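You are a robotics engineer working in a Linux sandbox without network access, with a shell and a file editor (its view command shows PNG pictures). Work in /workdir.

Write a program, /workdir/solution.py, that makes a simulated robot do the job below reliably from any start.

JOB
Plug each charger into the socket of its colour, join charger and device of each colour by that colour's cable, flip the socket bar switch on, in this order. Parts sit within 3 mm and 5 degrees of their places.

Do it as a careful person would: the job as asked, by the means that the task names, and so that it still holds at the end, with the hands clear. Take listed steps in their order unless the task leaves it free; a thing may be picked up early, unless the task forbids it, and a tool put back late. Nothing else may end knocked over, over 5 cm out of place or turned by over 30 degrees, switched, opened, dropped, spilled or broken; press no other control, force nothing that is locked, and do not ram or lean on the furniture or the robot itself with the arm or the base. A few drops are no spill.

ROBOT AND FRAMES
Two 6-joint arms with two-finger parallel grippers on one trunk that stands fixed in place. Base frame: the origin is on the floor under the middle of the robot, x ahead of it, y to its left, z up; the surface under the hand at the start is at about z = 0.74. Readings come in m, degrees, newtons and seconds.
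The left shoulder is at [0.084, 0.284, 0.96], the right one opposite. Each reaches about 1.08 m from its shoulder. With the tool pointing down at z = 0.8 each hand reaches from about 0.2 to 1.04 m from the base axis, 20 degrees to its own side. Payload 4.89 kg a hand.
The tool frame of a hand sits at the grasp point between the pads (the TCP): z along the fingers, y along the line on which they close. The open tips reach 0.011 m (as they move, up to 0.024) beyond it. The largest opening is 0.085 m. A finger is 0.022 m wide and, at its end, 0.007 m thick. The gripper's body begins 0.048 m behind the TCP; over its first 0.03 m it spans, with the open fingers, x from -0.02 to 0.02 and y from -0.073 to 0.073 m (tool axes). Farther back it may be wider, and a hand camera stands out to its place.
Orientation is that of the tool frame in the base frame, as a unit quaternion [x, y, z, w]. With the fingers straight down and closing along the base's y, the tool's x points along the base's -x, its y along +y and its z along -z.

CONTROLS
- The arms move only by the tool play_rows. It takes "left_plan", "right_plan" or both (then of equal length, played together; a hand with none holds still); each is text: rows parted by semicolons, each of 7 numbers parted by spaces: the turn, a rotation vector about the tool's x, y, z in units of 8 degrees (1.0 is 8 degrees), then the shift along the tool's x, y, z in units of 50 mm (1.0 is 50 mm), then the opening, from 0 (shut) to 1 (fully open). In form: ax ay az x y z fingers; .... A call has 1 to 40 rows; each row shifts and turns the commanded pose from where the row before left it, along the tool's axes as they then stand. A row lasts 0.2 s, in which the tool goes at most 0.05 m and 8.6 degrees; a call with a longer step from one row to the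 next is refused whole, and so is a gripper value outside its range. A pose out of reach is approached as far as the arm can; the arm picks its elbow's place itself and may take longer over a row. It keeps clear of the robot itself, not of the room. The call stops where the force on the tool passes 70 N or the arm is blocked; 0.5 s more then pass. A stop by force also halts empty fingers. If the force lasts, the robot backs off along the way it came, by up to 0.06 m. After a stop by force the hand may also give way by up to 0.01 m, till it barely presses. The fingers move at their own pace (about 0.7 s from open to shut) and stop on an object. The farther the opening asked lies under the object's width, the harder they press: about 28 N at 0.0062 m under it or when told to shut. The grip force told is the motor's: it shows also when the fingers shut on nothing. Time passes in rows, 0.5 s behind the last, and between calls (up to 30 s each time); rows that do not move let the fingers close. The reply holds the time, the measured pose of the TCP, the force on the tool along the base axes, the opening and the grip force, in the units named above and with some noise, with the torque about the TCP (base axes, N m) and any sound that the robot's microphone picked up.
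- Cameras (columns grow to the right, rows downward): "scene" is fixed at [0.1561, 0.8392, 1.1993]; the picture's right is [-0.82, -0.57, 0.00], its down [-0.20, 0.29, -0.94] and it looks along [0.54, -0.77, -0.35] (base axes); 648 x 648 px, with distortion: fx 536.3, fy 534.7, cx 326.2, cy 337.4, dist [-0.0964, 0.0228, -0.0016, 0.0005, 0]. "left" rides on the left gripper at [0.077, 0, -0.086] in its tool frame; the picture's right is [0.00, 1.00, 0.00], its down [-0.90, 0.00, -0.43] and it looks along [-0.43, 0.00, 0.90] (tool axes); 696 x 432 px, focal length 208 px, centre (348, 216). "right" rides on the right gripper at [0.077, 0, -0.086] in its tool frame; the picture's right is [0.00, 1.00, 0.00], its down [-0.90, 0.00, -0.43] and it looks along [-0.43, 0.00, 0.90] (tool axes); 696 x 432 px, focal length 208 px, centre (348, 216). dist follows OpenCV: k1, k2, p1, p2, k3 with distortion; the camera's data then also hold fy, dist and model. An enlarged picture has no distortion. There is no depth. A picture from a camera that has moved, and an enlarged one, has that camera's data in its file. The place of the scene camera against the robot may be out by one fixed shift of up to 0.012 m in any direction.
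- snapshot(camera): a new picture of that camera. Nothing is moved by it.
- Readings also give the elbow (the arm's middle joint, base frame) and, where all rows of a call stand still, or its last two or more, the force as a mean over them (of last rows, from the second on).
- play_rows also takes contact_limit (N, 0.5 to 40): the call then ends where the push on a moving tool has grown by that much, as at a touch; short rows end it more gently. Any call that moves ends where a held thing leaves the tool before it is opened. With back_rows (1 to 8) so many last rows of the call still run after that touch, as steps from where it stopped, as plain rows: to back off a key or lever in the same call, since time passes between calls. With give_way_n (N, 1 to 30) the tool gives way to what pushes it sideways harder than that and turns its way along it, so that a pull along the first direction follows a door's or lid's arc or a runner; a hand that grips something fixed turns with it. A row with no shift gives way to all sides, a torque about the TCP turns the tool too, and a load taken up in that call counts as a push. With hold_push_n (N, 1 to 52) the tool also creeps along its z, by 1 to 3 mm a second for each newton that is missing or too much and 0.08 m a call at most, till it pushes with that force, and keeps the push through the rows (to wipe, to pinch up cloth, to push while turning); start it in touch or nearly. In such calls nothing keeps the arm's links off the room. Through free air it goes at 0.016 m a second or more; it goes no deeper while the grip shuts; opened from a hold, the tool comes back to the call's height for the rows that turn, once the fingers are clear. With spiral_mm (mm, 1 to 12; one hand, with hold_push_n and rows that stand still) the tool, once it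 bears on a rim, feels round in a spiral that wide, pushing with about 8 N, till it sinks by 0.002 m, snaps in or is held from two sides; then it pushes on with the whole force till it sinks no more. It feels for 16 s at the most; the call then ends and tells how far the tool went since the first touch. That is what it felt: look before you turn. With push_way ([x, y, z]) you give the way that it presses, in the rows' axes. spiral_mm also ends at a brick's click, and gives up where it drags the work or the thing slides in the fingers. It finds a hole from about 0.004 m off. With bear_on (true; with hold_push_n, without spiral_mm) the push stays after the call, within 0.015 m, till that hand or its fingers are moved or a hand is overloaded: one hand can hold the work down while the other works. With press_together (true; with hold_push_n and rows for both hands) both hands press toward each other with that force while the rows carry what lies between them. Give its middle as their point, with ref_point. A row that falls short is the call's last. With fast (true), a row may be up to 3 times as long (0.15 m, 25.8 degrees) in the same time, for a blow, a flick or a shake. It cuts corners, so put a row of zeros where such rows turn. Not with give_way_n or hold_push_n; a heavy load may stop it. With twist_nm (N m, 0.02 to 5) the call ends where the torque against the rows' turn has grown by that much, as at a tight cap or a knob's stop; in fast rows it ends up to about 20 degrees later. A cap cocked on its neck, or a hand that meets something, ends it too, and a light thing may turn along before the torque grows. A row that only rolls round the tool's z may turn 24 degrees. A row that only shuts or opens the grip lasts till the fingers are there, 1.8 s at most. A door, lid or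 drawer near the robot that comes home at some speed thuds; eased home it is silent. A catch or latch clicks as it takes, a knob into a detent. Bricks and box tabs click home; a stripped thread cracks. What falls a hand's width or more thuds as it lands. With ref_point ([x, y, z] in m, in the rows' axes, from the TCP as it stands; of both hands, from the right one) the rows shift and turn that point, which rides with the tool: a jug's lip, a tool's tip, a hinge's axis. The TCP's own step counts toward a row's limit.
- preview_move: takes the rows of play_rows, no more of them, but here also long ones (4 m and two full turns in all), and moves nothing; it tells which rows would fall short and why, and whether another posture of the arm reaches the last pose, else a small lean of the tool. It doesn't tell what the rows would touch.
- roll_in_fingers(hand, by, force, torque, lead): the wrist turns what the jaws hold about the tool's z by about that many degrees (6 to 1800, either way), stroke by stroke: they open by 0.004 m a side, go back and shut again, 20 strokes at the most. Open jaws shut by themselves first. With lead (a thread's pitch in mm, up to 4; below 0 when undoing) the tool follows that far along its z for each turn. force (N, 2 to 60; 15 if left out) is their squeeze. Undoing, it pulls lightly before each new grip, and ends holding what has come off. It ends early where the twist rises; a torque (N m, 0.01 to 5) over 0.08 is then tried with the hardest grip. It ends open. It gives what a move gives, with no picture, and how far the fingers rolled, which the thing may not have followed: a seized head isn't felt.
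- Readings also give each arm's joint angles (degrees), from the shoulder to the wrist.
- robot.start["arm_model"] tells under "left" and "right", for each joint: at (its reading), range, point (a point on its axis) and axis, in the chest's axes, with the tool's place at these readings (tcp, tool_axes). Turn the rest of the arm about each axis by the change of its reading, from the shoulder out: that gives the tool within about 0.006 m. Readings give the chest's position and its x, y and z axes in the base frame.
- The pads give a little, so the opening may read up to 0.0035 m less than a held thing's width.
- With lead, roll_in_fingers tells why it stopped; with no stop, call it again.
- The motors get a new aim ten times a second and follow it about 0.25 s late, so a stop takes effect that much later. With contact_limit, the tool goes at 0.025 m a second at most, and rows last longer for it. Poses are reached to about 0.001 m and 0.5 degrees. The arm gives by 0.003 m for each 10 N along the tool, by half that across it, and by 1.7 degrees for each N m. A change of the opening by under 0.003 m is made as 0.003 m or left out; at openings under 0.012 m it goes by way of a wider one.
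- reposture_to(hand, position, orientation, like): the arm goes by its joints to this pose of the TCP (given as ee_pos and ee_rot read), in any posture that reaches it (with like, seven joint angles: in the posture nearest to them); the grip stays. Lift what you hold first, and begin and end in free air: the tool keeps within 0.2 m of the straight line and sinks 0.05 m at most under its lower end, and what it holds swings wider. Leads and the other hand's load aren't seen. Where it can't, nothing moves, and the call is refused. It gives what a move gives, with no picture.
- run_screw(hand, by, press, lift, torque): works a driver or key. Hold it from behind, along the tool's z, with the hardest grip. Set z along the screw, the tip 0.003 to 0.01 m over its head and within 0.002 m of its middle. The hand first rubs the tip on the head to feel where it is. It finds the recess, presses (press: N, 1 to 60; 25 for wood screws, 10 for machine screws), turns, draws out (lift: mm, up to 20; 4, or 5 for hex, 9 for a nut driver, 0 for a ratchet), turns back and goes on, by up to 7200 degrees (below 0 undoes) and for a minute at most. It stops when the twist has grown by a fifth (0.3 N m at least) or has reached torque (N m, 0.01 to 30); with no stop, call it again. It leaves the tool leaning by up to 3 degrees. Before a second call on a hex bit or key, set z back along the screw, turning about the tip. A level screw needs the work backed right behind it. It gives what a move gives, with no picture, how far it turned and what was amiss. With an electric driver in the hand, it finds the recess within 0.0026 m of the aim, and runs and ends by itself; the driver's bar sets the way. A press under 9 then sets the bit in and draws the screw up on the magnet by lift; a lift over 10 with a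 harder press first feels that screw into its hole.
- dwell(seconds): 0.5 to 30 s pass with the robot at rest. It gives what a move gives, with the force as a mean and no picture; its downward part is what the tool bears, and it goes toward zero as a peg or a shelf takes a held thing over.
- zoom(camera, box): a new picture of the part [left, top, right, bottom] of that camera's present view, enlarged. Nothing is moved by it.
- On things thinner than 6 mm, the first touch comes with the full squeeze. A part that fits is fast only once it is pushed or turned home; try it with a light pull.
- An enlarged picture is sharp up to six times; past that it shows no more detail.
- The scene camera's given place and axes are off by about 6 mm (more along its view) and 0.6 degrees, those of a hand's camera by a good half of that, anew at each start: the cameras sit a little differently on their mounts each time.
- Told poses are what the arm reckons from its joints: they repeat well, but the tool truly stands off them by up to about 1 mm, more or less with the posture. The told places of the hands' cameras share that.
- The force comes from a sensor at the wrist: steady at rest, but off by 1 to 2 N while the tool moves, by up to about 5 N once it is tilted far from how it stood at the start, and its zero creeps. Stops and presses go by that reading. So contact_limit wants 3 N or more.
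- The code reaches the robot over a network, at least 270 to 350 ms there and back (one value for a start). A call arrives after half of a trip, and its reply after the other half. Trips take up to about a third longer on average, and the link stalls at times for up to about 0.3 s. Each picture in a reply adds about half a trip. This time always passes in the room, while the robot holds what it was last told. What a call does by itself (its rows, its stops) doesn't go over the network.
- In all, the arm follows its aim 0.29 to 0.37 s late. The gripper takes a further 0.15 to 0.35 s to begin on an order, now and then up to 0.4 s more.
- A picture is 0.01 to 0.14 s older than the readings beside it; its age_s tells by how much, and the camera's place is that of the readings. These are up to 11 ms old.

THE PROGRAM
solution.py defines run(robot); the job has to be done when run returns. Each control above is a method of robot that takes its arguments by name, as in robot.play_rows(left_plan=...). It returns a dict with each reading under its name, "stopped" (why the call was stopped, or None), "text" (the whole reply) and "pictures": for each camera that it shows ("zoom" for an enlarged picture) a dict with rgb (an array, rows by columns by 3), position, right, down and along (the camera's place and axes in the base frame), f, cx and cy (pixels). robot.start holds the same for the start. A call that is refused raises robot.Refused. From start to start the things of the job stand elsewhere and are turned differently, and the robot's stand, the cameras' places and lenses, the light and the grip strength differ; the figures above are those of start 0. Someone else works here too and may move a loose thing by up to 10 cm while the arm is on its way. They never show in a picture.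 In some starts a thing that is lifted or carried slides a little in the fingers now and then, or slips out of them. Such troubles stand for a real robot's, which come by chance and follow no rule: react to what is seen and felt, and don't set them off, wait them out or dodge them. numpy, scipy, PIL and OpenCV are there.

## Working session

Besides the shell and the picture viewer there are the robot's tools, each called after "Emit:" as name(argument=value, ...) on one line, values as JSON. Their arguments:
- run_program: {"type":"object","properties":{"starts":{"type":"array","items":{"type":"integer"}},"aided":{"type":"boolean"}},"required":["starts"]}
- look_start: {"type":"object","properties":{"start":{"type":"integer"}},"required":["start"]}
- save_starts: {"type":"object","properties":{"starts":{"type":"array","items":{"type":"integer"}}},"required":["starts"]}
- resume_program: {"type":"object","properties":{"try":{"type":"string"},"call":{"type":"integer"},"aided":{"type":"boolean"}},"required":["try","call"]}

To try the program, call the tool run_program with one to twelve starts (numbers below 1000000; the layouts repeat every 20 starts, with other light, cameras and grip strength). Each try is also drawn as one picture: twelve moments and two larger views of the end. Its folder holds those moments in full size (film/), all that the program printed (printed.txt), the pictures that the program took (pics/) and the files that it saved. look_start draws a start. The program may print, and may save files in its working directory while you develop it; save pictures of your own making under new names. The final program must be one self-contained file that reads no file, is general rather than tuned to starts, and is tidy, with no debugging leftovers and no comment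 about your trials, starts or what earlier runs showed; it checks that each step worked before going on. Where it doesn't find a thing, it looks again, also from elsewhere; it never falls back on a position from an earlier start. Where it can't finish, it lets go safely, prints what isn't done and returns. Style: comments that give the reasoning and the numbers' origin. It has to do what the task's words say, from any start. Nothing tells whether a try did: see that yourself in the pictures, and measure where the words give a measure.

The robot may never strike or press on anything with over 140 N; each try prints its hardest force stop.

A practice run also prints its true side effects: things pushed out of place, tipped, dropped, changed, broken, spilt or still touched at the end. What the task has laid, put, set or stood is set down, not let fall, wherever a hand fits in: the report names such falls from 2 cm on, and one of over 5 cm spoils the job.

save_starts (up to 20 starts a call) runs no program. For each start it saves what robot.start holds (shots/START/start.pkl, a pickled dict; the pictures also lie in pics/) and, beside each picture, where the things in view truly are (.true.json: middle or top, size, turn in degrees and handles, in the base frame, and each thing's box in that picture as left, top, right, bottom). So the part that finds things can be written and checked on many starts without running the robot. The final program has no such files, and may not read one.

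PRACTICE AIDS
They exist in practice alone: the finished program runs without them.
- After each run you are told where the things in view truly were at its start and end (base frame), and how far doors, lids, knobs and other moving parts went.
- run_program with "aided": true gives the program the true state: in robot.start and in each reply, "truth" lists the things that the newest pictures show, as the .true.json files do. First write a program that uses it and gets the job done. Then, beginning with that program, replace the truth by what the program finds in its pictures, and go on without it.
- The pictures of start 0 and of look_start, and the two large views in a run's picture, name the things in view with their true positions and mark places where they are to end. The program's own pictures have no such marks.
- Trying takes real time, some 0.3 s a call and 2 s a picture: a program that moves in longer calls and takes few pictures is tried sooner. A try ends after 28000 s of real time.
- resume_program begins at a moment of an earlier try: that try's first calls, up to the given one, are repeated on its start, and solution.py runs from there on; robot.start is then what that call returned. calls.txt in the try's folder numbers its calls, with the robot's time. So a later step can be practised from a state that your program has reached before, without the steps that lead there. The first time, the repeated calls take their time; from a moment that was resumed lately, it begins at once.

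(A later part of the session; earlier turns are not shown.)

```bash
cd /workdir && sed -n 1,520p solution.py
```

```text
"""Plug in the chargers, cable each to the device of its colour, and switch the socket bar on.

Everything is found with the two hand cameras: first roughly by colour, then closely by fitting
a thing's outline to two pictures taken from either side of it. The left hand serves the socket
bar. The devices lie on a loose board, so one hand holds that down while the other pushes a plug in.

Units are mm, degrees and newtons, in the base frame. A pose is [x, y, z, yaw, pitch, roll]; a
plug points along its own x, and a port's x leads into it.
"""
from collections import Counter, namedtuple
from contextlib import suppress
from functools import partial

import cv2
import numpy as np
from scipy import ndimage
from scipy.optimize import least_squares
from scipy.spatial.transform import Rotation

X, Y, Z = np.eye(3)

# The robot, from its data sheet and its arm model.
DOWN = np.diag([-1.0, 1.0, -1.0])         # tool axes with the fingers straight down
CAMERA = np.array([77.0, 0.0, -86.0])     # a hand camera's place in the tool frame
CAMERA_AXES = np.array([[0, -0.9025, -0.4307], [1, 0, 0], [0, -0.4307, 0.9025]])
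FOCAL, PICTURE = 208.0, np.array([696, 432])
FINGERTIP = 24.0                          # how far nearly shut fingers reach beyond the TCP
OPEN = 85.0
STIFFNESS = 4.3                           # N per mm that the arm gives to a level push

# Heights of the parts over the desk. They only start a search; each is measured before a touch.
DESK = 740.0
BOARD_TOP = DESK + 28
SOCKET_LEVEL = DESK + 39.5
TALLEST_DEVICE = DESK + 62
CARRY = DESK + 46                         # a carried thing's underside: over trays and cables,
                                          # yet a short drop should it slip
CLEAR = DESK + 120                        # a TCP this high takes the fingertips over everything
PARKED = np.array([330, 420, DESK + 270])     # where the left hand waits; the right one mirrors it
MAP_CORNER = np.array([250, -700])        # plans of the desk: one pixel a mm, from this corner
MAP_SIZE = (850, 1400)

# Ranges of hue, and least saturation, once the picture's colour cast is taken out.
HUES = {"red": (-18, 16, 0.30), "yellow": (39, 70, 0.35), "green": (100, 170, 0.18),
        "purple": (252, 310, 0.20), "wood": (18, 39, 0.28)}
# Weights of R, G and B that set each colour off from grey.
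TINTS = {"red": (1, -0.5, -0.5), "yellow": (0.6, 0.4, -1), "green": (-0.8, 1, -0.2),
         "purple": (0.2, -1, 0.8)}
COLOURS = tuple(TINTS)

# The parts' own sizes. body and nose (prongs or metal shell): length, width, height; level: the
# usual height of its middle where it lies; slot: the opening it goes into; push: a third more
# than it takes to snap it home.
Kind = namedtuple("Kind", "name body rounding nose level slot push")
CHARGER = Kind("charger", (56.5, 40.1, 27.1), 5.0, (15.8, 14.0, 6.3), DESK + 35, None, 28)
WIDE = Kind("wide plug", (23.5, 16.1, 9.0), 2.5, (10.0, 12.0, 4.6), DESK + 8, (12.35, 4.85), 28)
SMALL = Kind("small plug", (23.5, 12.6, 8.1), 2.5, (6.7, 7.5, 2.6), DESK + 8, (9.25, 3.42), 20)
ROCKER = Kind("rocker", (39.0, 21.0, 5.5), 0.8, None, DESK + 81, None, None)
PLUGS = WIDE, SMALL

# Ways to take a charger: by its ends or its sides, and how far ahead of its middle. Only the plain
# one serves for plugging it in; 16 mm off the middle, the whole pad still lies on its side.
Hold = namedtuple("Hold", "ends ahead")
PLAIN = Hold(False, 0)
HOLDS = PLAIN, Hold(True, 0), Hold(False, 16), Hold(False, -16)


class Trouble(Exception):
    """A step did not work out; the message says what was seen or felt."""


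# ---------------------------------------------------------------- geometry

def turned(yaw=0.0, pitch=0.0, roll=0.0):
    """Axes turned by these angles; a pitch above zero lifts the x axis."""
    return Rotation.from_euler("ZYX", [yaw, -pitch, roll], degrees=True).as_matrix()


def angles(axes):
    return Rotation.from_matrix(axes).as_euler("ZYX", degrees=True) * [1, -1, 1]


def tool(yaw=0.0, pitch=0.0, roll=0.0):
    """Tool axes, fingers down and the camera behind; a pitch above zero swings them forward."""
    return turned(yaw, pitch, roll) @ DOWN


def level(point, yaw=0.0):
    return np.r_[point[:3], yaw, 0.0, 0.0]


def placed(points, pose):
    return np.asarray(points, float) @ turned(*pose[3:]).T + pose[:3]


def shifted(pose, ahead=0.0, left=0.0, up=0.0):
    return np.r_[pose[:3] + turned(pose[3]) @ [ahead, left, up], pose[3:]]


def wrapped(angle):
    return (angle + 180) % 360 - 180


def distance(a, b):
    return np.linalg.norm(a[:2] - b[:2])


def slant(pose):
    """Pitch and roll of a lying thing. A few degrees are the pictures' noise, and count as none."""
    return pose[4:] * (abs(pose[4:]) > [4, 9])


def toppled(pose):
    """Whether a charger is rolled so far that a grip on its sides would turn it on edge."""
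    return abs(pose[5]) > 25


def askew(roll):
    """How far a charger is rolled from lying on the nearest of its faces."""
    return (roll + 45) % 90 - 45


def breadth(pose, hold):
    """A lying charger's size between the fingers."""
    return CHARGER.body[0 if hold.ends else 1 + round(pose[5] / 90) % 2]


def grid(spans, step):
    """All points of a grid that reaches so far to both sides along each axis."""
    axes = [np.arange(-int(span / step), int(span / step) + 1) * step for span in spans]
    return np.stack(np.meshgrid(*axes, indexing="ij"), -1).reshape(-1, len(spans))


def corners(half):
    return np.array([[i, j, k] for i in (-1, 1) for j in (-1, 1) for k in (-1, 1)]) * half


def softened(misses):
    """Misses whose squares give Cauchy's loss, so that a false match counts little in a fit."""
    return (np.sign(misses) * np.sqrt(np.log1p(misses ** 2))).ravel()


def tip(kind):
    """How far the end of the nose stands ahead of the body's middle."""
    return kind.body[0] / 2 + kind.nose[0]


# ---------------------------------------------------------------- pictures

class View:
    """A hand camera's picture with its geometry, corrected for how the camera really sits."""

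    def __init__(self, picture, offset, mount, cast):
        self.picture, self.cast = picture, cast
        self.focal = picture["f"]
        self.centre = np.array([picture["cx"], picture["cy"]]) - 0.5
        told = np.array([picture["right"], picture["down"], picture["along"]]).T
        told = Rotation.from_matrix(told).as_matrix()
        self.eye = np.array(picture["position"]) * 1000 - offset + told @ mount[:3]
        self.axes = told @ Rotation.from_rotvec(mount[3:] / 1000).as_matrix()
        self.layers = {}

    def pixel(self, points):
        seen = (np.asarray(points) - self.eye) @ self.axes
        return self.centre + self.focal * seen[..., :2] / seen[..., 2:]

    def ray(self, pixels):
        flat = (np.asarray(pixels) - self.centre) / self.focal
        return np.concatenate([flat, np.ones_like(flat[..., :1])], -1) @ self.axes.T

    def shows(self, points):
        pixels = self.pixel(points)
        return (pixels > 0).all() and (pixels < self.picture["rgb"].shape[1::-1]).all()

    def layer(self, name):
        """How strongly each pixel shows a colour, is 'not' that colour, or is dark.

        All are ratios to the brightness, so that shade and exposure matter little."""
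        if name not in self.layers:
            rgb = cv2.GaussianBlur(self.picture["rgb"].astype(np.float32), (0, 0), 0.9)
            brightness = rgb.mean(2) + 15
            if name in ("dark", "metal"):
                self.layers[name] = -60 * np.log(brightness)
            elif name.startswith("not "):
                self.layers[name] = -self.layer(name[4:])
            else:
                self.layers[name] = 100 * (rgb @ np.float32(TINTS[name])) / brightness
        return self.layers[name]

    def mask(self, colour, glare=False):
        """Where a colour shows. glare takes in overexposed pixels, which keep but a tinge of it
        and, with the camera's gain, may read a tenth under white."""
        if "hsv" not in self.layers:
            rgb = cv2.GaussianBlur(self.picture["rgb"].astype(np.float32), (0, 0), 0.7)
            self.layers["hsv"] = cv2.cvtColor(rgb / np.float32(255 * self.cast), cv2.COLOR_RGB2HSV)
        hue, saturation, value = cv2.split(self.layers["hsv"])
        low, high, least = HUES[colour]
        coloured = (saturation > least) | (glare & (saturation > 0.1) & (value > 0.86))
        return (((hue - low) % 360 < high - low) & coloured & (value > 0.1)).astype(np.float32)

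    @staticmethod
    def sample(image, pixels):
        column, row = np.moveaxis(np.rint(pixels).astype(int), -1, 0)
        return image[row.clip(0, image.shape[0] - 1), column.clip(0, image.shape[1] - 1)]

    def plan(self, image, z, corner=MAP_CORNER, size=MAP_SIZE, scale=1.0):
        """An image of this view laid onto the level plane z: columns along x, rows along y."""
        lens = np.array([[self.focal, 0, self.centre[0]], [0, self.focal, self.centre[1]], Z])
        warp = lens @ self.axes.T @ np.c_[scale * X, scale * Y, np.r_[corner, z] - self.eye]
        return cv2.warpPerspective(image, warp, size, flags=cv2.INTER_LINEAR | cv2.WARP_INVERSE_MAP)

    def edges(self, name, pixels, normals, reach):
        """Along each normal, the place within reach where a layer falls most steeply."""
        steps = np.arange(-reach - 1, reach + 1.01, 0.25)
        across = normals[:, None] * steps[:, None]
        along = (normals[:, ::-1] * [-1, 1])[:, None] * np.arange(-2, 3)[:, None]
        places = pixels[:, None, None] + across[:, :, None] + along[:, None]
        profile = ndimage.map_coordinates(self.layer(name), [places[..., 1], places[..., 0]],
                                          order=1, cval=np.nan).mean(2)
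        fall = -4 * ndimage.gaussian_filter1d(np.nan_to_num(profile), 3, order=1, mode="nearest")
        if name == "metal":               # bright or dark, by what it mirrors
            fall = abs(fall)
        peak = fall.argmax(1).clip(1, len(steps) - 2)
        before, top, after = (fall[np.arange(len(peak)), peak + k] for k in (-1, 0, 1))
        found = ~np.isnan(profile).any(1) & (abs(steps[peak]) < reach + 0.3) & (top > 1)
        offset = steps[peak] + (before - after) / (8 * (before - 2 * top + after) - 1e-9)
        return pixels + normals * offset[:, None], found


def colour_cast(rgb):
    """The tint of the room's grey things, which fill most of a wide picture."""
    rgb = rgb.reshape(-1, 3).astype(float)
    brightness = rgb.mean(1)
    grey = (np.ptp(rgb, axis=1) < 0.25 * rgb.max(1)) & (brightness > 40) & (brightness < 235)
    return np.median(rgb[grey] / brightness[grey, None], 0)


# ---------------------------------------------------------------- outlines of things

# One convex piece of a thing: the layer it shows in, its vertices, and which of its outline counts.
Part = namedtuple("Part", "layer vertices counts", defaults=[None])


def rounded_box(size, radius, chamfer):
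    length, width, height = size
    arc = np.linspace(0, np.pi / 2, 5)
    return np.array([(end * (length / 2 - back),
                      side * (width / 2 - radius + (radius - inset) * np.cos(a)),
                      top * (height / 2 - radius + (radius - inset) * np.sin(a)))
                     for end in (-1, 1) for back, inset in ((0, chamfer), (chamfer, 0))
                     for side in (-1, 1) for top in (-1, 1) for a in arc])


def upright(width, height):
    return corners([0, width / 2, height / 2])[:4]


def shape(colour, kind, held=False):
    if kind in (CHARGER, ROCKER):
        # The pads mirror the colour, which blurs the sides wherever they are seen against them.
        return [Part(colour, rounded_box(kind.body, kind.rounding, kind.rounding / 4),
                     lambda points: (points[:, 0] < -14) | (points[:, 0] > 26.5) | (not held))]

    def body_counts(points):
        # The cable hides the middle of the rear edge, and the pads hide the sides.
        x, y = points[:, 0], points[:, 1]
        return ((x > -10) | (abs(y) > 3.4)) & ((abs(x) > 10.5) | (not held))

    front = kind.body[0] / 2
    shell = rounded_box(kind.nose, 1.0 if kind is SMALL else 0.1, 0.05)
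    return [Part(colour, rounded_box(kind.body, kind.rounding, 0.4), body_counts),
            Part("metal", shell + (front + kind.nose[0] / 2) * X,
                 lambda points: points[:, 0] > front + 3.5)]


def port_shape(colour, kind):
    if kind is not CHARGER:
        return [Part("dark", upright(*kind.slot))]

    def straight(points):
        return (abs(points[:, 1]) < 21) | (abs(points[:, 2] + 1.8) < 15)

    # A socket has a round-cornered frame of colour, 5.3 mm wide; a charger sits 1.8 mm high in it.
    return [Part(colour, upright(63.0, 51.7) - 1.8 * Z, straight),
            Part("not " + colour, upright(52.4, 41.1) - 1.8 * Z, straight)]


def outline(view, part, pose, gap=4):
    """Points of a part along its outline in a view, with their outward normals in the picture."""
    pixels = view.pixel(placed(part.vertices, pose))
    hull = cv2.convexHull(pixels.astype(np.float32), returnPoints=False)[:, 0]
    points, normals = [], []
    for i, j in zip(hull, np.roll(hull, -1)):
        side = pixels[j] - pixels[i]
        count = int(np.linalg.norm(side) / gap)
        for k in range(count):
            normal = side[::-1] * [1, -1] / np.linalg.norm(side)
            normals.append(normal * np.sign(normal @ (pixels[i] - pixels[hull].mean(0))))
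            points.append(part.vertices[i]
                          + (part.vertices[j] - part.vertices[i]) * (k + 0.5) / count)
    points, normals = np.reshape(points, (-1, 3)), np.reshape(normals, (-1, 2))
    counts = part.counts(points) if part.counts else slice(None)
    return points[counts], normals[counts]


def search(views, parts, poses, shifts, band=3):
    """Of these poses with each of these shifts, the one with most contrast across the outline.

    Each side weighs the same, or a long dark line would pass for a slot."""
    best, best_score = None, -np.inf
    for pose in poses:
        score = np.zeros(len(shifts))
        for view in views:
            moved = view.pixel(pose[:3] + shifts) - view.pixel(pose[:3])
            for part in parts:
                points, normals = outline(view, part, pose, gap=6)
                pixels = view.pixel(placed(points, pose)) + moved[:, None]
                layer = cv2.GaussianBlur(view.layer(part.layer), (0, 0), band / 3)
                contrast = np.tanh((view.sample(layer, pixels - band * normals)
                                    - view.sample(layer, pixels + band * normals)) / 20)
                side = np.rint(np.arctan2(*normals.T) / (np.pi / 2)).astype(int) % 4
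                weights = 1 / np.bincount(side)[side]
                score += (abs(contrast) @ weights / 2 if part.layer == "metal"
                          else contrast @ weights)
        if score.max() > best_score:
            best, best_score = np.r_[pose[:3] + shifts[score.argmax()], pose[3:]], score.max()
    return best


def fit(views, parts, pose, leeway, off):
    """Pull a pose onto the edges in the pictures, which may at first lie so many mm off.

    leeway is how far each of the pose's numbers may be out. Returns the pose and the share of
    its outline that then lies on an edge, to within 0.3 mm or 1.5 pixels."""
    start, leeway = np.array(pose, float), np.array(leeway, float)
    change = np.zeros(6)                  # in units of the leeway
    pixels_a_mm = views[0].focal / np.linalg.norm(start[:3] - views[0].eye)
    for reach in [*np.geomspace(max(off * pixels_a_mm, 4), 3, 4), 3]:
        pose, matches, total = start + change * leeway, [], 0
        for view in views:
            for part in parts:
                points, normals = outline(view, part, pose)
                # Any edge passes for metal, so that counts only once the body is nearly right.
                if len(points) and (part.layer != "metal" or reach < 9):
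                    edge, found = view.edges(part.layer, view.pixel(placed(points, pose)),
                                             normals, reach)
                    matches.append((view, points[found], normals[found], edge[found]))
                    total += len(points)

        def misses(trial):
            axes, middle = turned(*(start + trial * leeway)[3:]), (start + trial * leeway)[:3]
            return np.concatenate([((view.pixel(points @ axes.T + middle) - edge) * normals).sum(1)
                                   for view, points, normals, edge in matches] + [[]])

        def costs(trial, noise=max(0.6, reach / 5)):
            return np.r_[softened(misses(trial) / noise), 1.5 * trial]

        change = least_squares(costs, change, method="lm", xtol=1e-4, ftol=1e-5).x
    pose = start + change * leeway
    support = (abs(misses(change)) < max(0.3 * pixels_a_mm, 1.5)).sum() / max(total, 1)
    return pose, support


# ---------------------------------------------------------------- finding things by colour

def disc(diameter):
    return cv2.getStructuringElement(cv2.MORPH_ELLIPSE, (diameter, diameter))


def patches(view, mask, z, thinnest, gaps=1):
    """Patches of a mask on the plane z, thin lines left out: (pose, length, width) of each."""
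    plan = (view.plan(mask, z) > 0.5).astype(np.uint8)
    plan = cv2.morphologyEx(plan, cv2.MORPH_CLOSE, disc(gaps))
    contours = cv2.findContours(cv2.morphologyEx(plan, cv2.MORPH_OPEN, disc(thinnest)),
                                cv2.RETR_EXTERNAL, cv2.CHAIN_APPROX_SIMPLE)[0]
    for contour in contours:
        middle, (length, width), yaw = cv2.minAreaRect(contour)
        if width > length:
            length, width, yaw = width, length, yaw + 90
        yield level(np.r_[middle + MAP_CORNER, z], wrapped(yaw)), length + 1, width + 1


def places_in(plan):
    return np.argwhere(plan)[:, ::-1] + MAP_CORNER


def middle_of_things(view, side):
    """The middle of the stretch that coloured things take up on one side of the desk, or None."""
    coloured = sum(view.mask(colour) for colour in COLOURS)
    plan = (view.plan(coloured, BOARD_TOP) > 0.5).astype(np.uint8)
    places = places_in(cv2.morphologyEx(plan, cv2.MORPH_OPEN, disc(7)))
    places = places[places[:, 1] * side > 0]
    return np.percentile(places, [1, 99], axis=0).mean(0) if len(places) > 2000 else None


# A rectangle on the desk: the pose of its middle, and half its length and width.
Area = namedtuple("Area", "pose half")


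def within(area, points, margin=0.0):
    local = (points[..., :2] - area.pose[:2]) @ turned(area.pose[3])[:2, :2]
    return (abs(local) < np.add(area.half, margin)).all(-1)


def find_board(view):
    """The devices' board, heading away from the robot. Its near side adds some 15 mm to it."""
    for pose, length, width in patches(view, view.mask("wood"), BOARD_TOP, 3):
        if 300 < length < 480 and 150 < width < 240:
            pose[3] = wrapped(2 * (pose[3] + 90)) / 2
            return Area(pose, np.array([width, length]) / 2)
    return None


def find_rests(view, board):
    """Places on the board's far half with bare wood all round, wide enough for shut fingers."""
    bare = cv2.morphologyEx((view.plan(view.mask("wood"), BOARD_TOP) > 0.5).astype(np.uint8),
                            cv2.MORPH_CLOSE, disc(3))
    places = places_in(ndimage.distance_transform_edt(bare) > 15)
    return places[within(Area(shifted(board.pose, board.half[0] + 15), board.half), places)]


def find_device(view, board, colour):
    """The middle of a device's near side, which holds its port."""
    plan = (view.plan(view.mask(colour), BOARD_TOP) > 0.5).astype(np.uint8)
    plan[plan > 0] = within(board, places_in(plan), 5)
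    labels, count = ndimage.label(plan)
    if not count:
        return None
    # A phone shows only a rim of colour, so the largest patch counts with all that it encloses.
    rim = np.argwhere(labels == 1 + np.bincount(labels[labels > 0] - 1).argmax())[:, ::-1]
    solid = cv2.fillConvexPoly(np.zeros_like(plan), cv2.convexHull(rim.astype(np.int32)), 1)
    axes = turned(board.pose[3])[:2, :2]
    local = places_in(solid) @ axes
    if len(local) < 1500:
        return None
    near = local[local[:, 0] < local[:, 0].min() + 12]
    front = axes @ [np.percentile(near[:, 0], 10), near[:, 1].mean()]
    return level(np.r_[front, BOARD_TOP + 10], board.pose[3])


def find_clearings(view, radius):
    """Places on the desk with no colour and no edge within a radius."""
    shade = cv2.GaussianBlur(view.plan(view.layer("dark"), DESK + 4), (0, 0), 2)
    busy = np.hypot(*np.gradient(shade)) > 0.9
    busy |= view.plan(1 - sum(view.mask(colour) for colour in HUES), DESK + 4) < 0.5
    return places_in(ndimage.distance_transform_edt(~busy) > radius)


def find_sockets(view):
    """Each colour's socket: a ring of that colour, upright, with none of it inside or outside."""
    places = np.c_[grid((240, 420), 3.0), np.zeros(161 * 281)] + [0, 0, SOCKET_LEVEL]
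    places[:, :2] += view.eye[:2] + [280, 0]
    ring = np.array([[0, y, z] for y in (-29, 29) for z in (-10, 10)]
                    + [[0, y, z] for y in (-14, 14) for z in (-23, 23)])
    pixels = [view.pixel(places[:, None] + size * ring) for size in (0.72, 1.0, 1.28)]
    contrast = []
    for colour in COLOURS:
        inside, on, outside = (view.sample(view.layer(colour), p) for p in pixels)
        contrast.append(on - np.maximum(inside, outside))
    strongest = np.argmax(np.mean(contrast, 2), 0)      # red and yellow show in each other's layer
    sockets = {}
    for index, colour in enumerate(COLOURS):
        score = np.tanh(contrast[index] / 10).mean(1) * (strongest == index)
        if score.max() > 0.7:
            sockets[colour] = places[score.argmax()]
    if len(sockets) < len(COLOURS):
        return {}
    return in_a_row(sockets)


def in_a_row(sockets):
    """The sockets' poses, all heading square to the line through them."""
    row = np.array(list(sockets.values()))
    yaw = -np.degrees(np.arctan(np.polyfit(row[:, 1], row[:, 0], 1)[0]))
    return {key: level(place, yaw) for key, place in sockets.items()}


def spot(view, colour, kind, glare=False):
    """Rough poses of the things of this colour and kind that lie in a view, the likeliest first."""
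    length, width, height = kind.body
    plug, mask, leeway, found = kind in PLUGS, view.mask(colour, glare), [5, 5, 2, 10, 0, 0], []

    def cable_behind(way):
        rear = grid((4, 3, 0), 1.0) - (length / 2 + 8) * X
        return view.sample(mask, view.pixel(placed(rear, way))).sum()

    def prongs_ahead(way):
        # Two thin lines 12.5 mm apart, light or dark.
        middles = np.c_[[length / 2 + 12] * 4, [0] * 4, [-3, 0, 3, 6]]
        pixels = view.pixel(placed(grid((2, 14, 0), 0.5) + middles[:, None], way))
        shade = view.sample(view.layer("dark"), pixels).reshape(4, 9, -1).mean(1)
        left, right = shade[:, :-10] - shade[:, 5:-5], shade[:, 10:] - shade[:, 5:-5]
        line = np.maximum(np.minimum(left, right), np.minimum(-left, -right))
        return np.minimum(line[:, :-25], line[:, 25:]).max()

    # Cables are 4 mm thick and letters 9 mm high; seen at a slant, a thing's sides add to its size.
    for pose, long, short in patches(view, mask, kind.level, 9 if plug else 15, 1 if plug else 11):
        if not (0.75 * length < long < 1.2 * length + 1.3 * height
                and 0.6 * width < short < 1.2 * width + 1.3 * height
                and view.shows(pose[:3] + corners([long / 2 + 6, long / 2 + 6, 0]))):
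            continue
        if plug:
            # The outline tells its kind and its line, the cable which way along that it points.
            ways = [max((level(pose, wrapped(pose[3] + turn + end)) for end in (0, 180)),
                        key=cable_behind) for turn in (0, 90)]
            pose, support, seen = max(((*fit([view], shape(colour, other), way, leeway, 4), other)
                                       for other in PLUGS for way in ways),
                                      key=lambda trial: trial[1])
            if seen is kind:
                found.append((pose, support))
        else:
            # A charger lies in its tray or 21.5 mm lower on the desk; on its side, 6.5 mm higher.
            lies = [(0, 0), (21.5, 0), (-6.5, 90), (15, 90)] if kind is CHARGER else [(0, 0)]
            sight = (pose[:3] - view.eye) / (view.eye[2] - pose[2])
            fits = [fit([view], shape(colour, kind), pose + [*lower * sight, 0, 0, roll], leeway, 8)
                    for lower, roll in lies]
            pose, support = max(fits, key=lambda pair: pair[1] - 0.15 * toppled(pair[0]))
            ways = [level(pose, wrapped(pose[3] + turn)) for turn in (0, 180)]
            # In doubt, as on its side where one prong hides the other, it is taken to face the bar.
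            found.append((max(ways, key=lambda way: prongs_ahead(way) * (not toppled(pose))
```

Emit:
run_program(starts=[6001,6003,6004,6006,6008,6009,6011,6012,6014,6015,6017,6020], aided=false)

```text
start 6001: the program ran to its end; ended at 750 s after 394 calls; force stops 0; side effects: none; picture: runs/050_start6001/film.png
truly, at the start (base frame, m): red charger middle [0.669, 0.333, 0.775], turned 171.0 degrees; green charger middle [0.657, 0.254, 0.775], turned 171.0 degrees; yellow charger middle [0.575, 0.348, 0.775], turned 171.0 degrees; purple charger middle [0.563, 0.269, 0.775], turned 171.0 degrees; red cable middle [0.634, -0.02, 0.746]; red wide plug middle [0.614, 0.144, 0.748], turned 91.0 degrees; red small plug middle [0.654, 0.143, 0.748], turned 88.0 degrees; green cable middle [0.55, -0.02, 0.746]; green wide plug middle [0.53, 0.144, 0.748], turned 91.0 degrees; green small plug middle [0.57, 0.143, 0.748], turned 87.0 degrees; yellow cable middle [0.634, -0.39, 0.746]; yellow wide plug middle [0.614, -0.226, 0.748], turned 91.0 degrees; yellow small plug middle [0.654, -0.227, 0.748], turned 89.0 degrees; purple cable middle [0.55, -0.39, 0.746]; purple wide plug middle [0.53, -0.226, 0.748], turned 91.0 degrees; purple small plug middle [0.57, -0.227, 0.748], turned 89.0 degrees
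truly, at the end (base frame, m): red charger middle [0.795, 0.412, 0.781], turned 0.0 degrees; green charger middle [0.795, 0.26, 0.781], turned 0.0 degrees; yellow charger middle [0.795, 0.184, 0.781], turned 24.0 degrees; purple charger middle [0.795, 0.336, 0.781], turned 15.0 degrees; red cable middle [0.614, 0.234, 0.764]; red wide plug middle [0.748, 0.412, 0.781], turned -2.0 degrees; red small plug middle [0.706, 0.057, 0.775], turned 31.0 degrees; green cable middle [0.617, 0.104, 0.765]; green wide plug middle [0.748, 0.26, 0.78], turned 3.0 degrees; green small plug middle [0.7, -0.132, 0.775], turned 27.0 degrees; yellow cable middle [0.598, -0.029, 0.762]; yellow wide plug middle [0.748, 0.184, 0.781], turned 30.0 degrees; yellow small plug middle [0.696, -0.226, 0.782], turned 5.0 degrees; purple cable middle [0.592, 0.149, 0.764]; purple wide plug middle [0.748, 0.336, 0.781], turned 8.0 degrees; purple small plug middle [0.703, -0.038, 0.785], turned 29.0 degrees

start 6003: the program ran to its end; ended at 913 s after 423 calls; force stops 0; side effects: none; picture: runs/050_start6003/film.png
truly, at the start (base frame, m): red charger middle [0.664, 0.311, 0.775], turned -179.0 degrees; green charger middle [0.666, 0.231, 0.775], turned -179.0 degrees; yellow charger middle [0.569, 0.31, 0.775], turned -179.0 degrees; purple charger middle [0.571, 0.23, 0.775], turned -179.0 degrees; red cable middle [0.634, -0.07, 0.746]; red wide plug middle [0.614, 0.094, 0.748], turned 91.0 degrees; red small plug middle [0.654, 0.093, 0.748], turned 88.0 degrees; green cable middle [0.55, -0.07, 0.746]; green wide plug middle [0.53, 0.094, 0.748], turned 91.0 degrees; green small plug middle [0.57, 0.093, 0.748], turned 87.0 degrees; yellow cable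 middle [0.634, -0.44, 0.746]; yellow wide plug middle [0.614, -0.276, 0.748], turned 91.0 degrees; yellow small plug middle [0.654, -0.277, 0.748], turned 89.0 degrees; purple cable middle [0.55, -0.44, 0.746]; purple wide plug middle [0.53, -0.276, 0.748], turned 91.0 degrees; purple small plug middle [0.57, -0.277, 0.748], turned 89.0 degrees
truly, at the end (base frame, m): red charger middle [0.795, 0.362, 0.781], turned -15.0 degrees; green charger middle [0.795, 0.21, 0.782], turned -81.0 degrees; yellow charger middle [0.795, 0.134, 0.782], turned -64.0 degrees; purple charger middle [0.795, 0.286, 0.781], turned -28.0 degrees; red cable middle [0.589, 0.203, 0.764]; red wide plug middle [0.747, 0.363, 0.781], turned 148.0 degrees; red small plug middle [0.687, 0.007, 0.775], turned 1.0 degrees; green cable middle [0.602, 0.029, 0.761]; green wide plug middle [0.748, 0.21, 0.782], turned 85.0 degrees; green small plug middle [0.69, -0.183, 0.775], turned 8.0 degrees; yellow cable middle [0.594, -0.074, 0.763]; yellow wide plug middle [0.748, 0.134, 0.782], turned 133.0 degrees; yellow small plug middle [0.688, -0.276, 0.782], turned -28.0 degrees; purple cable middle [0.588, 0.097, 0.764]; purple wide plug middle [0.748, 0.286, 0.781], turned -13.0 degrees; purple small plug middle [0.69, -0.088, 0.785], turned 8.0 degrees

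start 6004: the program ran to its end; ended at 790 s after 405 calls; force stops 0; side effects: none; picture: runs/050_start6004/film.png
truly, at the start (base frame, m): red charger middle [0.693, 0.362, 0.775], turned -172.0 degrees; green charger middle [0.704, 0.283, 0.775], turned -172.0 degrees; yellow charger middle [0.599, 0.35, 0.775], turned -172.0 degrees; purple charger middle [0.61, 0.27, 0.775], turned -172.0 degrees; red cable middle [0.634, -0.02, 0.746]; red wide plug middle [0.614, 0.144, 0.748], turned 91.0 degrees; red small plug middle [0.654, 0.143, 0.748], turned 88.0 degrees; green cable middle [0.55, -0.02, 0.746]; green wide plug middle [0.53, 0.144, 0.748], turned 91.0 degrees; green small plug middle [0.57, 0.143, 0.748], turned 87.0 degrees; yellow cable middle [0.634, -0.39, 0.746]; yellow wide plug middle [0.614, -0.226, 0.748], turned 91.0 degrees; yellow small plug middle [0.654, -0.227, 0.748], turned 89.0 degrees; purple cable middle [0.55, -0.39, 0.746]; purple wide plug middle [0.53, -0.226, 0.748], turned 91.0 degrees; purple small plug middle [0.57, -0.227, 0.748], turned 89.0 degrees
truly, at the end (base frame, m): red charger middle [0.795, 0.412, 0.782], turned -76.0 degrees; green charger middle [0.795, 0.26, 0.782], turned -85.0 degrees; yellow charger middle [0.795, 0.184, 0.782], turned 59.0 degrees; purple charger middle [0.795, 0.336, 0.781], turned -11.0 degrees; red cable middle [0.607, 0.237, 0.765]; red wide plug middle [0.748, 0.412, 0.781], turned 76.0 degrees; red small plug middle [0.707, 0.064, 0.775], turned -35.0 degrees; green cable middle [0.616, 0.11, 0.766]; green wide plug middle [0.748, 0.26, 0.782], turned -86.0 degrees; green small plug middle [0.701, -0.125, 0.775], turned 5.0 degrees; yellow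 cable middle [0.599, -0.026, 0.762]; yellow wide plug middle [0.748, 0.184, 0.782], turned -104.0 degrees; yellow small plug middle [0.698, -0.22, 0.782], turned 32.0 degrees; purple cable middle [0.59, 0.151, 0.765]; purple wide plug middle [0.748, 0.336, 0.781], turned -120.0 degrees; purple small plug middle [0.704, -0.031, 0.785], turned 5.0 degrees

start 6006: the program ran to its end; ended at 898 s after 409 calls; force stops 0; side effects: none; picture: runs/050_start6006/film.png
truly, at the start (base frame, m): red charger middle [0.671, 0.353, 0.775], turned 180.0 degrees; green charger middle [0.671, 0.273, 0.775], turned 180.0 degrees; yellow charger middle [0.576, 0.354, 0.775], turned 180.0 degrees; purple charger middle [0.576, 0.274, 0.775], turned 180.0 degrees; red cable middle [0.634, -0.02, 0.746]; red wide plug middle [0.614, 0.144, 0.748], turned 91.0 degrees; red small plug middle [0.654, 0.143, 0.748], turned 88.0 degrees; green cable middle [0.55, -0.02, 0.746]; green wide plug middle [0.53, 0.144, 0.748], turned 91.0 degrees; green small plug middle [0.57, 0.143, 0.748], turned 87.0 degrees; yellow cable middle [0.634, -0.39, 0.746]; yellow wide plug middle [0.614, -0.226, 0.748], turned 91.0 degrees; yellow small plug middle [0.654, -0.227, 0.748], turned 89.0 degrees; purple cable middle [0.55, -0.39, 0.746]; purple wide plug middle [0.53, -0.226, 0.748], turned 91.0 degrees; purple small plug middle [0.57, -0.227, 0.748], turned 89.0 degrees
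truly, at the end (base frame, m): red charger middle [0.795, 0.412, 0.782], turned -80.0 degrees; green charger middle [0.795, 0.26, 0.782], turned -70.0 degrees; yellow charger middle [0.795, 0.184, 0.782], turned 77.0 degrees; purple charger middle [0.795, 0.336, 0.782], turned -4.0 degrees; red cable middle [0.59, 0.252, 0.764]; red wide plug middle [0.748, 0.412, 0.782], turned -61.0 degrees; red small plug middle [0.688, 0.055, 0.775], turned 1.0 degrees; green cable middle [0.604, 0.085, 0.762]; green wide plug middle [0.749, 0.26, 0.782], turned 65.0 degrees; green small plug middle [0.693, -0.133, 0.775], turned 77.0 degrees; yellow cable middle [0.601, -0.035, 0.766]; yellow wide plug middle [0.748, 0.184, 0.781], turned -60.0 degrees; yellow small plug middle [0.694, -0.228, 0.782], turned -7.0 degrees; purple cable middle [0.588, 0.143, 0.764]; purple wide plug middle [0.749, 0.336, 0.781], turned 20.0 degrees; purple small plug middle [0.692, -0.039, 0.785], turned 16.0 degrees

start 6008: the program ran to its end; ended at 816 s after 397 calls; force stops 0; side effects: none; picture: runs/050_start6008/film.png
truly, at the start (base frame, m): red charger middle [0.748, 0.347, 0.775], turned 177.0 degrees; green charger middle [0.743, 0.267, 0.775], turned 177.0 degrees; yellow charger middle [0.653, 0.353, 0.775], turned 177.0 degrees; purple charger middle [0.648, 0.273, 0.775], turned 177.0 degrees; red cable middle [0.684, -0.02, 0.746]; red wide plug middle [0.664, 0.144, 0.748], turned 91.0 degrees; red small plug middle [0.704, 0.143, 0.748], turned 88.0 degrees; green cable middle [0.6, -0.02, 0.746]; green wide plug middle [0.58, 0.144, 0.748], turned 91.0 degrees; green small plug middle [0.62, 0.143, 0.748], turned 87.0 degrees; yellow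 cable middle [0.684, -0.39, 0.746]; yellow wide plug middle [0.664, -0.226, 0.748], turned 91.0 degrees; yellow small plug middle [0.704, -0.227, 0.748], turned 89.0 degrees; purple cable middle [0.6, -0.39, 0.746]; purple wide plug middle [0.58, -0.226, 0.748], turned 91.0 degrees; purple small plug middle [0.62, -0.227, 0.748], turned 89.0 degrees
truly, at the end (base frame, m): red charger middle [0.845, 0.412, 0.781], turned -32.0 degrees; green charger middle [0.845, 0.26, 0.782], turned 47.0 degrees; yellow charger middle [0.845, 0.184, 0.782], turned 89.0 degrees; purple charger middle [0.845, 0.336, 0.782], turned 18.0 degrees; red cable middle [0.642, 0.257, 0.763]; red wide plug middle [0.798, 0.412, 0.781], turned -34.0 degrees; red small plug middle [0.746, 0.058, 0.775], turned 64.0 degrees; green cable middle [0.656, 0.091, 0.762]; green wide plug middle [0.798, 0.26, 0.781], turned 82.0 degrees; green small plug middle [0.746, -0.131, 0.775], turned 76.0 degrees; yellow cable middle [0.649, -0.03, 0.764]; yellow wide plug middle [0.799, 0.184, 0.782], turned 110.0 degrees; yellow small plug middle [0.745, -0.225, 0.782], turned -41.0 degrees; purple cable middle [0.639, 0.142, 0.764]; purple wide plug middle [0.798, 0.336, 0.781], turned 34.0 degrees; purple small plug middle [0.746, -0.037, 0.785], turned 51.0 degrees

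start 6009: the program ran to its end; ended at 838 s after 405 calls; force stops 0; side effects: none; picture: runs/050_start6009/film.png
truly, at the start (base frame, m): red charger middle [0.737, 0.348, 0.775], turned 176.0 degrees; green charger middle [0.732, 0.269, 0.775], turned 176.0 degrees; yellow charger middle [0.642, 0.354, 0.775], turned 176.0 degrees; purple charger middle [0.637, 0.275, 0.775], turned 176.0 degrees; red cable middle [0.684, -0.02, 0.746]; red wide plug middle [0.664, 0.144, 0.748], turned 91.0 degrees; red small plug middle [0.704, 0.143, 0.748], turned 88.0 degrees; green cable middle [0.6, -0.02, 0.746]; green wide plug middle [0.58, 0.144, 0.748], turned 91.0 degrees; green small plug middle [0.62, 0.143, 0.748], turned 87.0 degrees; yellow cable middle [0.684, -0.39, 0.746]; yellow wide plug middle [0.664, -0.226, 0.748], turned 91.0 degrees; yellow small plug middle [0.704, -0.227, 0.748], turned 89.0 degrees; purple cable middle [0.6, -0.39, 0.746]; purple wide plug middle [0.58, -0.226, 0.748], turned 91.0 degrees; purple small plug middle [0.62, -0.227, 0.748], turned 89.0 degrees
truly, at the end (base frame, m): red charger middle [0.845, 0.412, 0.782], turned -80.0 degrees; green charger middle [0.845, 0.26, 0.781], turned 6.0 degrees; yellow charger middle [0.845, 0.184, 0.781], turned -2.0 degrees; purple charger middle [0.845, 0.336, 0.782], turned -66.0 degrees; red cable middle [0.641, 0.253, 0.763]; red wide plug middle [0.798, 0.412, 0.782], turned -72.0 degrees; red small plug middle [0.738, 0.057, 0.775], turned 1.0 degrees; green cable middle [0.652, 0.086, 0.762]; green wide plug middle [0.798, 0.26, 0.781], turned 54.0 degrees; green small plug middle [0.741, -0.133, 0.775], turned 4.0 degrees; yellow cable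 middle [0.65, -0.038, 0.766]; yellow wide plug middle [0.798, 0.184, 0.78], turned -19.0 degrees; yellow small plug middle [0.74, -0.227, 0.782], turned 14.0 degrees; purple cable middle [0.637, 0.144, 0.764]; purple wide plug middle [0.798, 0.336, 0.781], turned -43.0 degrees; socket bar switch middle [0.889, 0.298, 0.821], turned to 6.0 degrees (shut -6.0, open 6.0)
truly, parts that move: socket bar switch turns from -6 (shut) to 6 (open) degrees: 6 at the start, 6 to 6 on the way, 6 at the end

start 6011: the program ran to its end; ended at 790 s after 389 calls; force stops 0; side effects: none; picture: runs/050_start6011/film.png
truly, at the start (base frame, m): red charger middle [0.729, 0.357, 0.775], turned 175.0 degrees; green charger middle [0.721, 0.277, 0.775], turned 175.0 degrees; yellow charger middle [0.634, 0.365, 0.775], turned 175.0 degrees; purple charger middle [0.627, 0.286, 0.775], turned 175.0 degrees; red cable middle [0.684, -0.02, 0.746]; red wide plug middle [0.664, 0.144, 0.748], turned 91.0 degrees; red small plug middle [0.704, 0.143, 0.748], turned 88.0 degrees; green cable middle [0.6, -0.02, 0.746]; green wide plug middle [0.58, 0.144, 0.748], turned 91.0 degrees; green small plug middle [0.62, 0.143, 0.748], turned 87.0 degrees; yellow cable middle [0.684, -0.39, 0.746]; yellow wide plug middle [0.664, -0.226, 0.748], turned 91.0 degrees; yellow small plug middle [0.704, -0.227, 0.748], turned 89.0 degrees; purple cable middle [0.6, -0.39, 0.746]; purple wide plug middle [0.58, -0.226, 0.748], turned 91.0 degrees; purple small plug middle [0.62, -0.227, 0.748], turned 89.0 degrees
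truly, at the end (base frame, m): red charger middle [0.845, 0.412, 0.781], turned -46.0 degrees; green charger middle [0.845, 0.26, 0.782], turned -40.0 degrees; yellow charger middle [0.845, 0.184, 0.781], turned 0.0 degrees; purple charger middle [0.845, 0.336, 0.782], turned -67.0 degrees; red cable middle [0.641, 0.252, 0.763]; red wide plug middle [0.798, 0.412, 0.781], turned -47.0 degrees; red small plug middle [0.74, 0.056, 0.775], turned 1.0 degrees; green cable middle [0.653, 0.086, 0.761]; green wide plug middle [0.798, 0.26, 0.781], turned -50.0 degrees; green small plug middle [0.743, -0.133, 0.775], turned 74.0 degrees; yellow cable middle [0.65, -0.034, 0.766]; yellow wide plug middle [0.798, 0.184, 0.78], turned -12.0 degrees; yellow small plug middle [0.742, -0.227, 0.782], turned 5.0 degrees; purple cable middle [0.638, 0.141, 0.764]; purple wide plug middle [0.798, 0.336, 0.781], turned 87.0 degrees; purple small plug middle [0.742, -0.039, 0.785], turned 13.0 degrees

start 6012: the program ran to its end; ended at 930 s after 433 calls; force stops 0; side effects: none; picture: runs/050_start6012/film.png
truly, at the start (base frame, m): red charger middle [0.776, 0.308, 0.775], turned 174.0 degrees; green charger middle [0.768, 0.229, 0.775], turned 174.0 degrees; yellow charger middle [0.682, 0.318, 0.775], turned 174.0 degrees; purple charger middle [0.673, 0.239, 0.775], turned 174.0 degrees; red cable middle [0.684, -0.07, 0.746]; red wide plug middle [0.664, 0.094, 0.748], turned 91.0 degrees; red small plug middle [0.704, 0.093, 0.748], turned 88.0 degrees; green cable middle [0.6, -0.07, 0.746]; green wide plug middle [0.58, 0.094, 0.748], turned 91.0 degrees; green small plug middle [0.62, 0.093, 0.748], turned 87.0 degrees; yellow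 cable middle [0.677, -0.446, 0.746]; yellow wide plug middle [0.665, -0.281, 0.748], turned 88.0 degrees; yellow small plug middle [0.705, -0.284, 0.748], turned 86.0 degrees; purple cable middle [0.593, -0.442, 0.746]; purple wide plug middle [0.581, -0.277, 0.748], turned 88.0 degrees; purple small plug middle [0.621, -0.28, 0.748], turned 86.0 degrees
truly, at the end (base frame, m): red charger middle [0.845, 0.362, 0.781], turned -15.0 degrees; green charger middle [0.845, 0.21, 0.782], turned 55.0 degrees; yellow charger middle [0.845, 0.134, 0.782], turned -54.0 degrees; purple charger middle [0.845, 0.286, 0.781], turned -1.0 degrees; red cable middle [0.662, 0.182, 0.763]; red wide plug middle [0.798, 0.362, 0.779], turned -45.0 degrees; red small plug middle [0.758, 0.004, 0.775], turned -37.0 degrees; green cable middle [0.668, 0.05, 0.765]; green wide plug middle [0.798, 0.21, 0.781], turned -5.0 degrees; green small plug middle [0.754, -0.185, 0.775], turned 15.0 degrees; yellow cable middle [0.653, -0.083, 0.765]; yellow wide plug middle [0.798, 0.134, 0.781], turned 11.0 degrees; yellow small plug middle [0.751, -0.28, 0.782], turned 11.0 degrees; purple cable middle [0.644, 0.091, 0.765]; purple wide plug middle [0.798, 0.286, 0.779], turned -8.0 degrees; purple small plug middle [0.756, -0.091, 0.785], turned 18.0 degrees

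start 6014: the program ran to its end; ended at 877 s after 413 calls; force stops 0; side effects: none; picture: runs/050_start6014/film.png
truly, at the start (base frame, m): red charger middle [0.776, 0.351, 0.775], turned 171.0 degrees; green charger middle [0.764, 0.272, 0.775], turned 171.0 degrees; yellow charger middle [0.682, 0.366, 0.775], turned 171.0 degrees; purple charger middle [0.67, 0.286, 0.775], turned 171.0 degrees; red cable middle [0.734, -0.02, 0.746]; red wide plug middle [0.714, 0.144, 0.748], turned 91.0 degrees; red small plug middle [0.754, 0.143, 0.748], turned 88.0 degrees; green cable middle [0.65, -0.02, 0.746]; green wide plug middle [0.63, 0.144, 0.748], turned 91.0 degrees; green small plug middle [0.67, 0.143, 0.748], turned 87.0 degrees; yellow cable middle [0.734, -0.39, 0.746]; yellow wide plug middle [0.714, -0.226, 0.748], turned 91.0 degrees; yellow small plug middle [0.754, -0.227, 0.748], turned 89.0 degrees; purple cable middle [0.65, -0.39, 0.746]; purple wide plug middle [0.63, -0.226, 0.748], turned 91.0 degrees; purple small plug middle [0.67, -0.227, 0.748], turned 89.0 degrees
truly, at the end (base frame, m): red charger middle [0.895, 0.412, 0.781], turned -48.0 degrees; green charger middle [0.895, 0.26, 0.782], turned -1.0 degrees; yellow charger middle [0.895, 0.184, 0.782], turned -88.0 degrees; purple charger middle [0.895, 0.336, 0.782], turned -3.0 degrees; red cable middle [0.689, 0.252, 0.764]; red wide plug middle [0.848, 0.412, 0.78], turned -50.0 degrees; red small plug middle [0.792, 0.058, 0.775], turned 26.0 degrees; green cable middle [0.702, 0.079, 0.761]; green wide plug middle [0.848, 0.26, 0.782], turned -91.0 degrees; green small plug middle [0.792, -0.131, 0.775], turned 10.0 degrees; yellow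 cable middle [0.694, -0.019, 0.762]; yellow wide plug middle [0.848, 0.184, 0.782], turned -76.0 degrees; yellow small plug middle [0.789, -0.225, 0.782], turned -23.0 degrees; purple cable middle [0.69, 0.148, 0.763]; purple wide plug middle [0.848, 0.336, 0.781], turned 64.0 degrees; purple small plug middle [0.793, -0.036, 0.785], turned -9.0 degrees

start 6015: the program ran to its end; ended at 819 s after 414 calls; force stops 0; side effects: none; picture: runs/050_start6015/film.png
truly, at the start (base frame, m): red charger middle [0.662, 0.325, 0.775], turned 180.0 degrees; green charger middle [0.662, 0.245, 0.775], turned 180.0 degrees; yellow charger middle [0.567, 0.326, 0.775], turned 180.0 degrees; purple charger middle [0.567, 0.246, 0.775], turned 180.0 degrees; red cable middle [0.584, -0.02, 0.746]; red wide plug middle [0.564, 0.144, 0.748], turned 91.0 degrees; red small plug middle [0.604, 0.143, 0.748], turned 88.0 degrees; green cable middle [0.5, -0.02, 0.746]; green wide plug middle [0.48, 0.144, 0.748], turned 91.0 degrees; green small plug middle [0.52, 0.143, 0.748], turned 87.0 degrees; yellow cable middle [0.584, -0.39, 0.746]; yellow wide plug middle [0.564, -0.226, 0.748], turned 91.0 degrees; yellow small plug middle [0.604, -0.227, 0.748], turned 89.0 degrees; purple cable middle [0.5, -0.39, 0.746]; purple wide plug middle [0.48, -0.226, 0.748], turned 91.0 degrees; purple small plug middle [0.52, -0.227, 0.748], turned 89.0 degrees
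truly, at the end (base frame, m): red charger middle [0.745, 0.412, 0.781], turned -27.0 degrees; green charger middle [0.745, 0.26, 0.781], turned -29.0 degrees; yellow charger middle [0.745, 0.184, 0.781], turned 0.0 degrees; purple charger middle [0.745, 0.336, 0.782], turned 38.0 degrees; red cable middle [0.56, 0.235, 0.762]; red wide plug middle [0.698, 0.412, 0.78], turned -14.0 degrees; red small plug middle [0.655, 0.057, 0.775], turned -5.0 degrees; green cable middle [0.568, 0.105, 0.765]; green wide plug middle [0.698, 0.26, 0.78], turned 33.0 degrees; green small plug middle [0.653, -0.132, 0.775], turned 73.0 degrees; yellow cable middle [0.551, -0.026, 0.761]; yellow wide plug middle [0.698, 0.184, 0.78], turned -9.0 degrees; yellow small plug middle [0.651, -0.227, 0.782], turned -21.0 degrees; purple cable middle [0.544, 0.137, 0.764]; purple wide plug middle [0.698, 0.336, 0.781], turned 42.0 degrees; purple small plug middle [0.654, -0.038, 0.785], turned -6.0 degrees

start 6017: the program ran to its end; ended at 834 s after 405 calls; force stops 0; side effects: none; picture: runs/050_start6017/film.png
truly, at the start (base frame, m): red charger middle [0.718, 0.359, 0.775], turned 170.0 degrees; green charger middle [0.705, 0.28, 0.775], turned 170.0 degrees; yellow charger middle [0.624, 0.375, 0.775], turned 170.0 degrees; purple charger middle [0.611, 0.296, 0.775], turned 170.0 degrees; red cable middle [0.634, -0.02, 0.746]; red wide plug middle [0.614, 0.144, 0.748], turned 91.0 degrees; red small plug middle [0.654, 0.143, 0.748], turned 88.0 degrees; green cable middle [0.55, -0.02, 0.746]; green wide plug middle [0.53, 0.144, 0.748], turned 91.0 degrees; green small plug middle [0.57, 0.143, 0.748], turned 87.0 degrees; yellow cable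 middle [0.634, -0.39, 0.746]; yellow wide plug middle [0.614, -0.226, 0.748], turned 91.0 degrees; yellow small plug middle [0.654, -0.227, 0.748], turned 89.0 degrees; purple cable middle [0.55, -0.39, 0.746]; purple wide plug middle [0.53, -0.226, 0.748], turned 91.0 degrees; purple small plug middle [0.57, -0.227, 0.748], turned 89.0 degrees
truly, at the end (base frame, m): red charger middle [0.795, 0.412, 0.781], turned -3.0 degrees; green charger middle [0.795, 0.26, 0.781], turned 14.0 degrees; yellow charger middle [0.795, 0.184, 0.781], turned -33.0 degrees; purple charger middle [0.795, 0.336, 0.781], turned -61.0 degrees; red cable middle [0.592, 0.254, 0.762]; red wide plug middle [0.748, 0.412, 0.781], turned 13.0 degrees; red small plug middle [0.694, 0.058, 0.775], turned -1.0 degrees; green cable middle [0.605, 0.09, 0.761]; green wide plug middle [0.748, 0.26, 0.781], turned 19.0 degrees; green small plug middle [0.695, -0.131, 0.775], turned 75.0 degrees; yellow cable middle [0.598, -0.03, 0.765]; yellow wide plug middle [0.748, 0.184, 0.781], turned -47.0 degrees; yellow small plug middle [0.694, -0.226, 0.782], turned -5.0 degrees; purple cable middle [0.589, 0.14, 0.763]; purple wide plug middle [0.748, 0.336, 0.781], turned -70.0 degrees; purple small plug middle [0.695, -0.038, 0.785], turned 17.0 degrees

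start 6020: the program ran to its end; ended at 830 s after 398 calls; force stops 0; side effects: none; picture: runs/050_start6020/film.png
truly, at the start (base frame, m): red charger middle [0.675, 0.34, 0.775], turned 170.0 degrees; green charger middle [0.661, 0.261, 0.775], turned 170.0 degrees; yellow charger middle [0.582, 0.357, 0.775], turned 170.0 degrees; purple charger middle [0.567, 0.279, 0.775], turned 170.0 degrees; red cable middle [0.634, -0.02, 0.746]; red wide plug middle [0.614, 0.144, 0.748], turned 91.0 degrees; red small plug middle [0.654, 0.143, 0.748], turned 88.0 degrees; green cable middle [0.55, -0.02, 0.746]; green wide plug middle [0.53, 0.144, 0.748], turned 91.0 degrees; green small plug middle [0.57, 0.143, 0.748], turned 87.0 degrees; yellow cable middle [0.634, -0.39, 0.746]; yellow wide plug middle [0.614, -0.226, 0.748], turned 91.0 degrees; yellow small plug middle [0.654, -0.227, 0.748], turned 89.0 degrees; purple cable middle [0.55, -0.39, 0.746]; purple wide plug middle [0.53, -0.226, 0.748], turned 91.0 degrees; purple small plug middle [0.57, -0.227, 0.748], turned 89.0 degrees
truly, at the end (base frame, m): red charger middle [0.795, 0.412, 0.782], turned -79.0 degrees; green charger middle [0.795, 0.26, 0.781], turned -4.0 degrees; yellow charger middle [0.795, 0.184, 0.781], turned 3.0 degrees; purple charger middle [0.795, 0.336, 0.781], turned 2.0 degrees; red cable middle [0.591, 0.254, 0.763]; red wide plug middle [0.748, 0.412, 0.782], turned 77.0 degrees; red small plug middle [0.691, 0.057, 0.775], turned -1.0 degrees; green cable middle [0.603, 0.087, 0.762]; green wide plug middle [0.748, 0.26, 0.781], turned -28.0 degrees; green small plug middle [0.692, -0.132, 0.775], turned 64.0 degrees; yellow cable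 middle [0.601, -0.038, 0.766]; yellow wide plug middle [0.748, 0.183, 0.781], turned -7.0 degrees; yellow small plug middle [0.692, -0.226, 0.782], turned -8.0 degrees; purple cable middle [0.588, 0.143, 0.764]; purple wide plug middle [0.748, 0.336, 0.781], turned 28.0 degrees; purple small plug middle [0.692, -0.038, 0.785], turned 13.0 degrees
```

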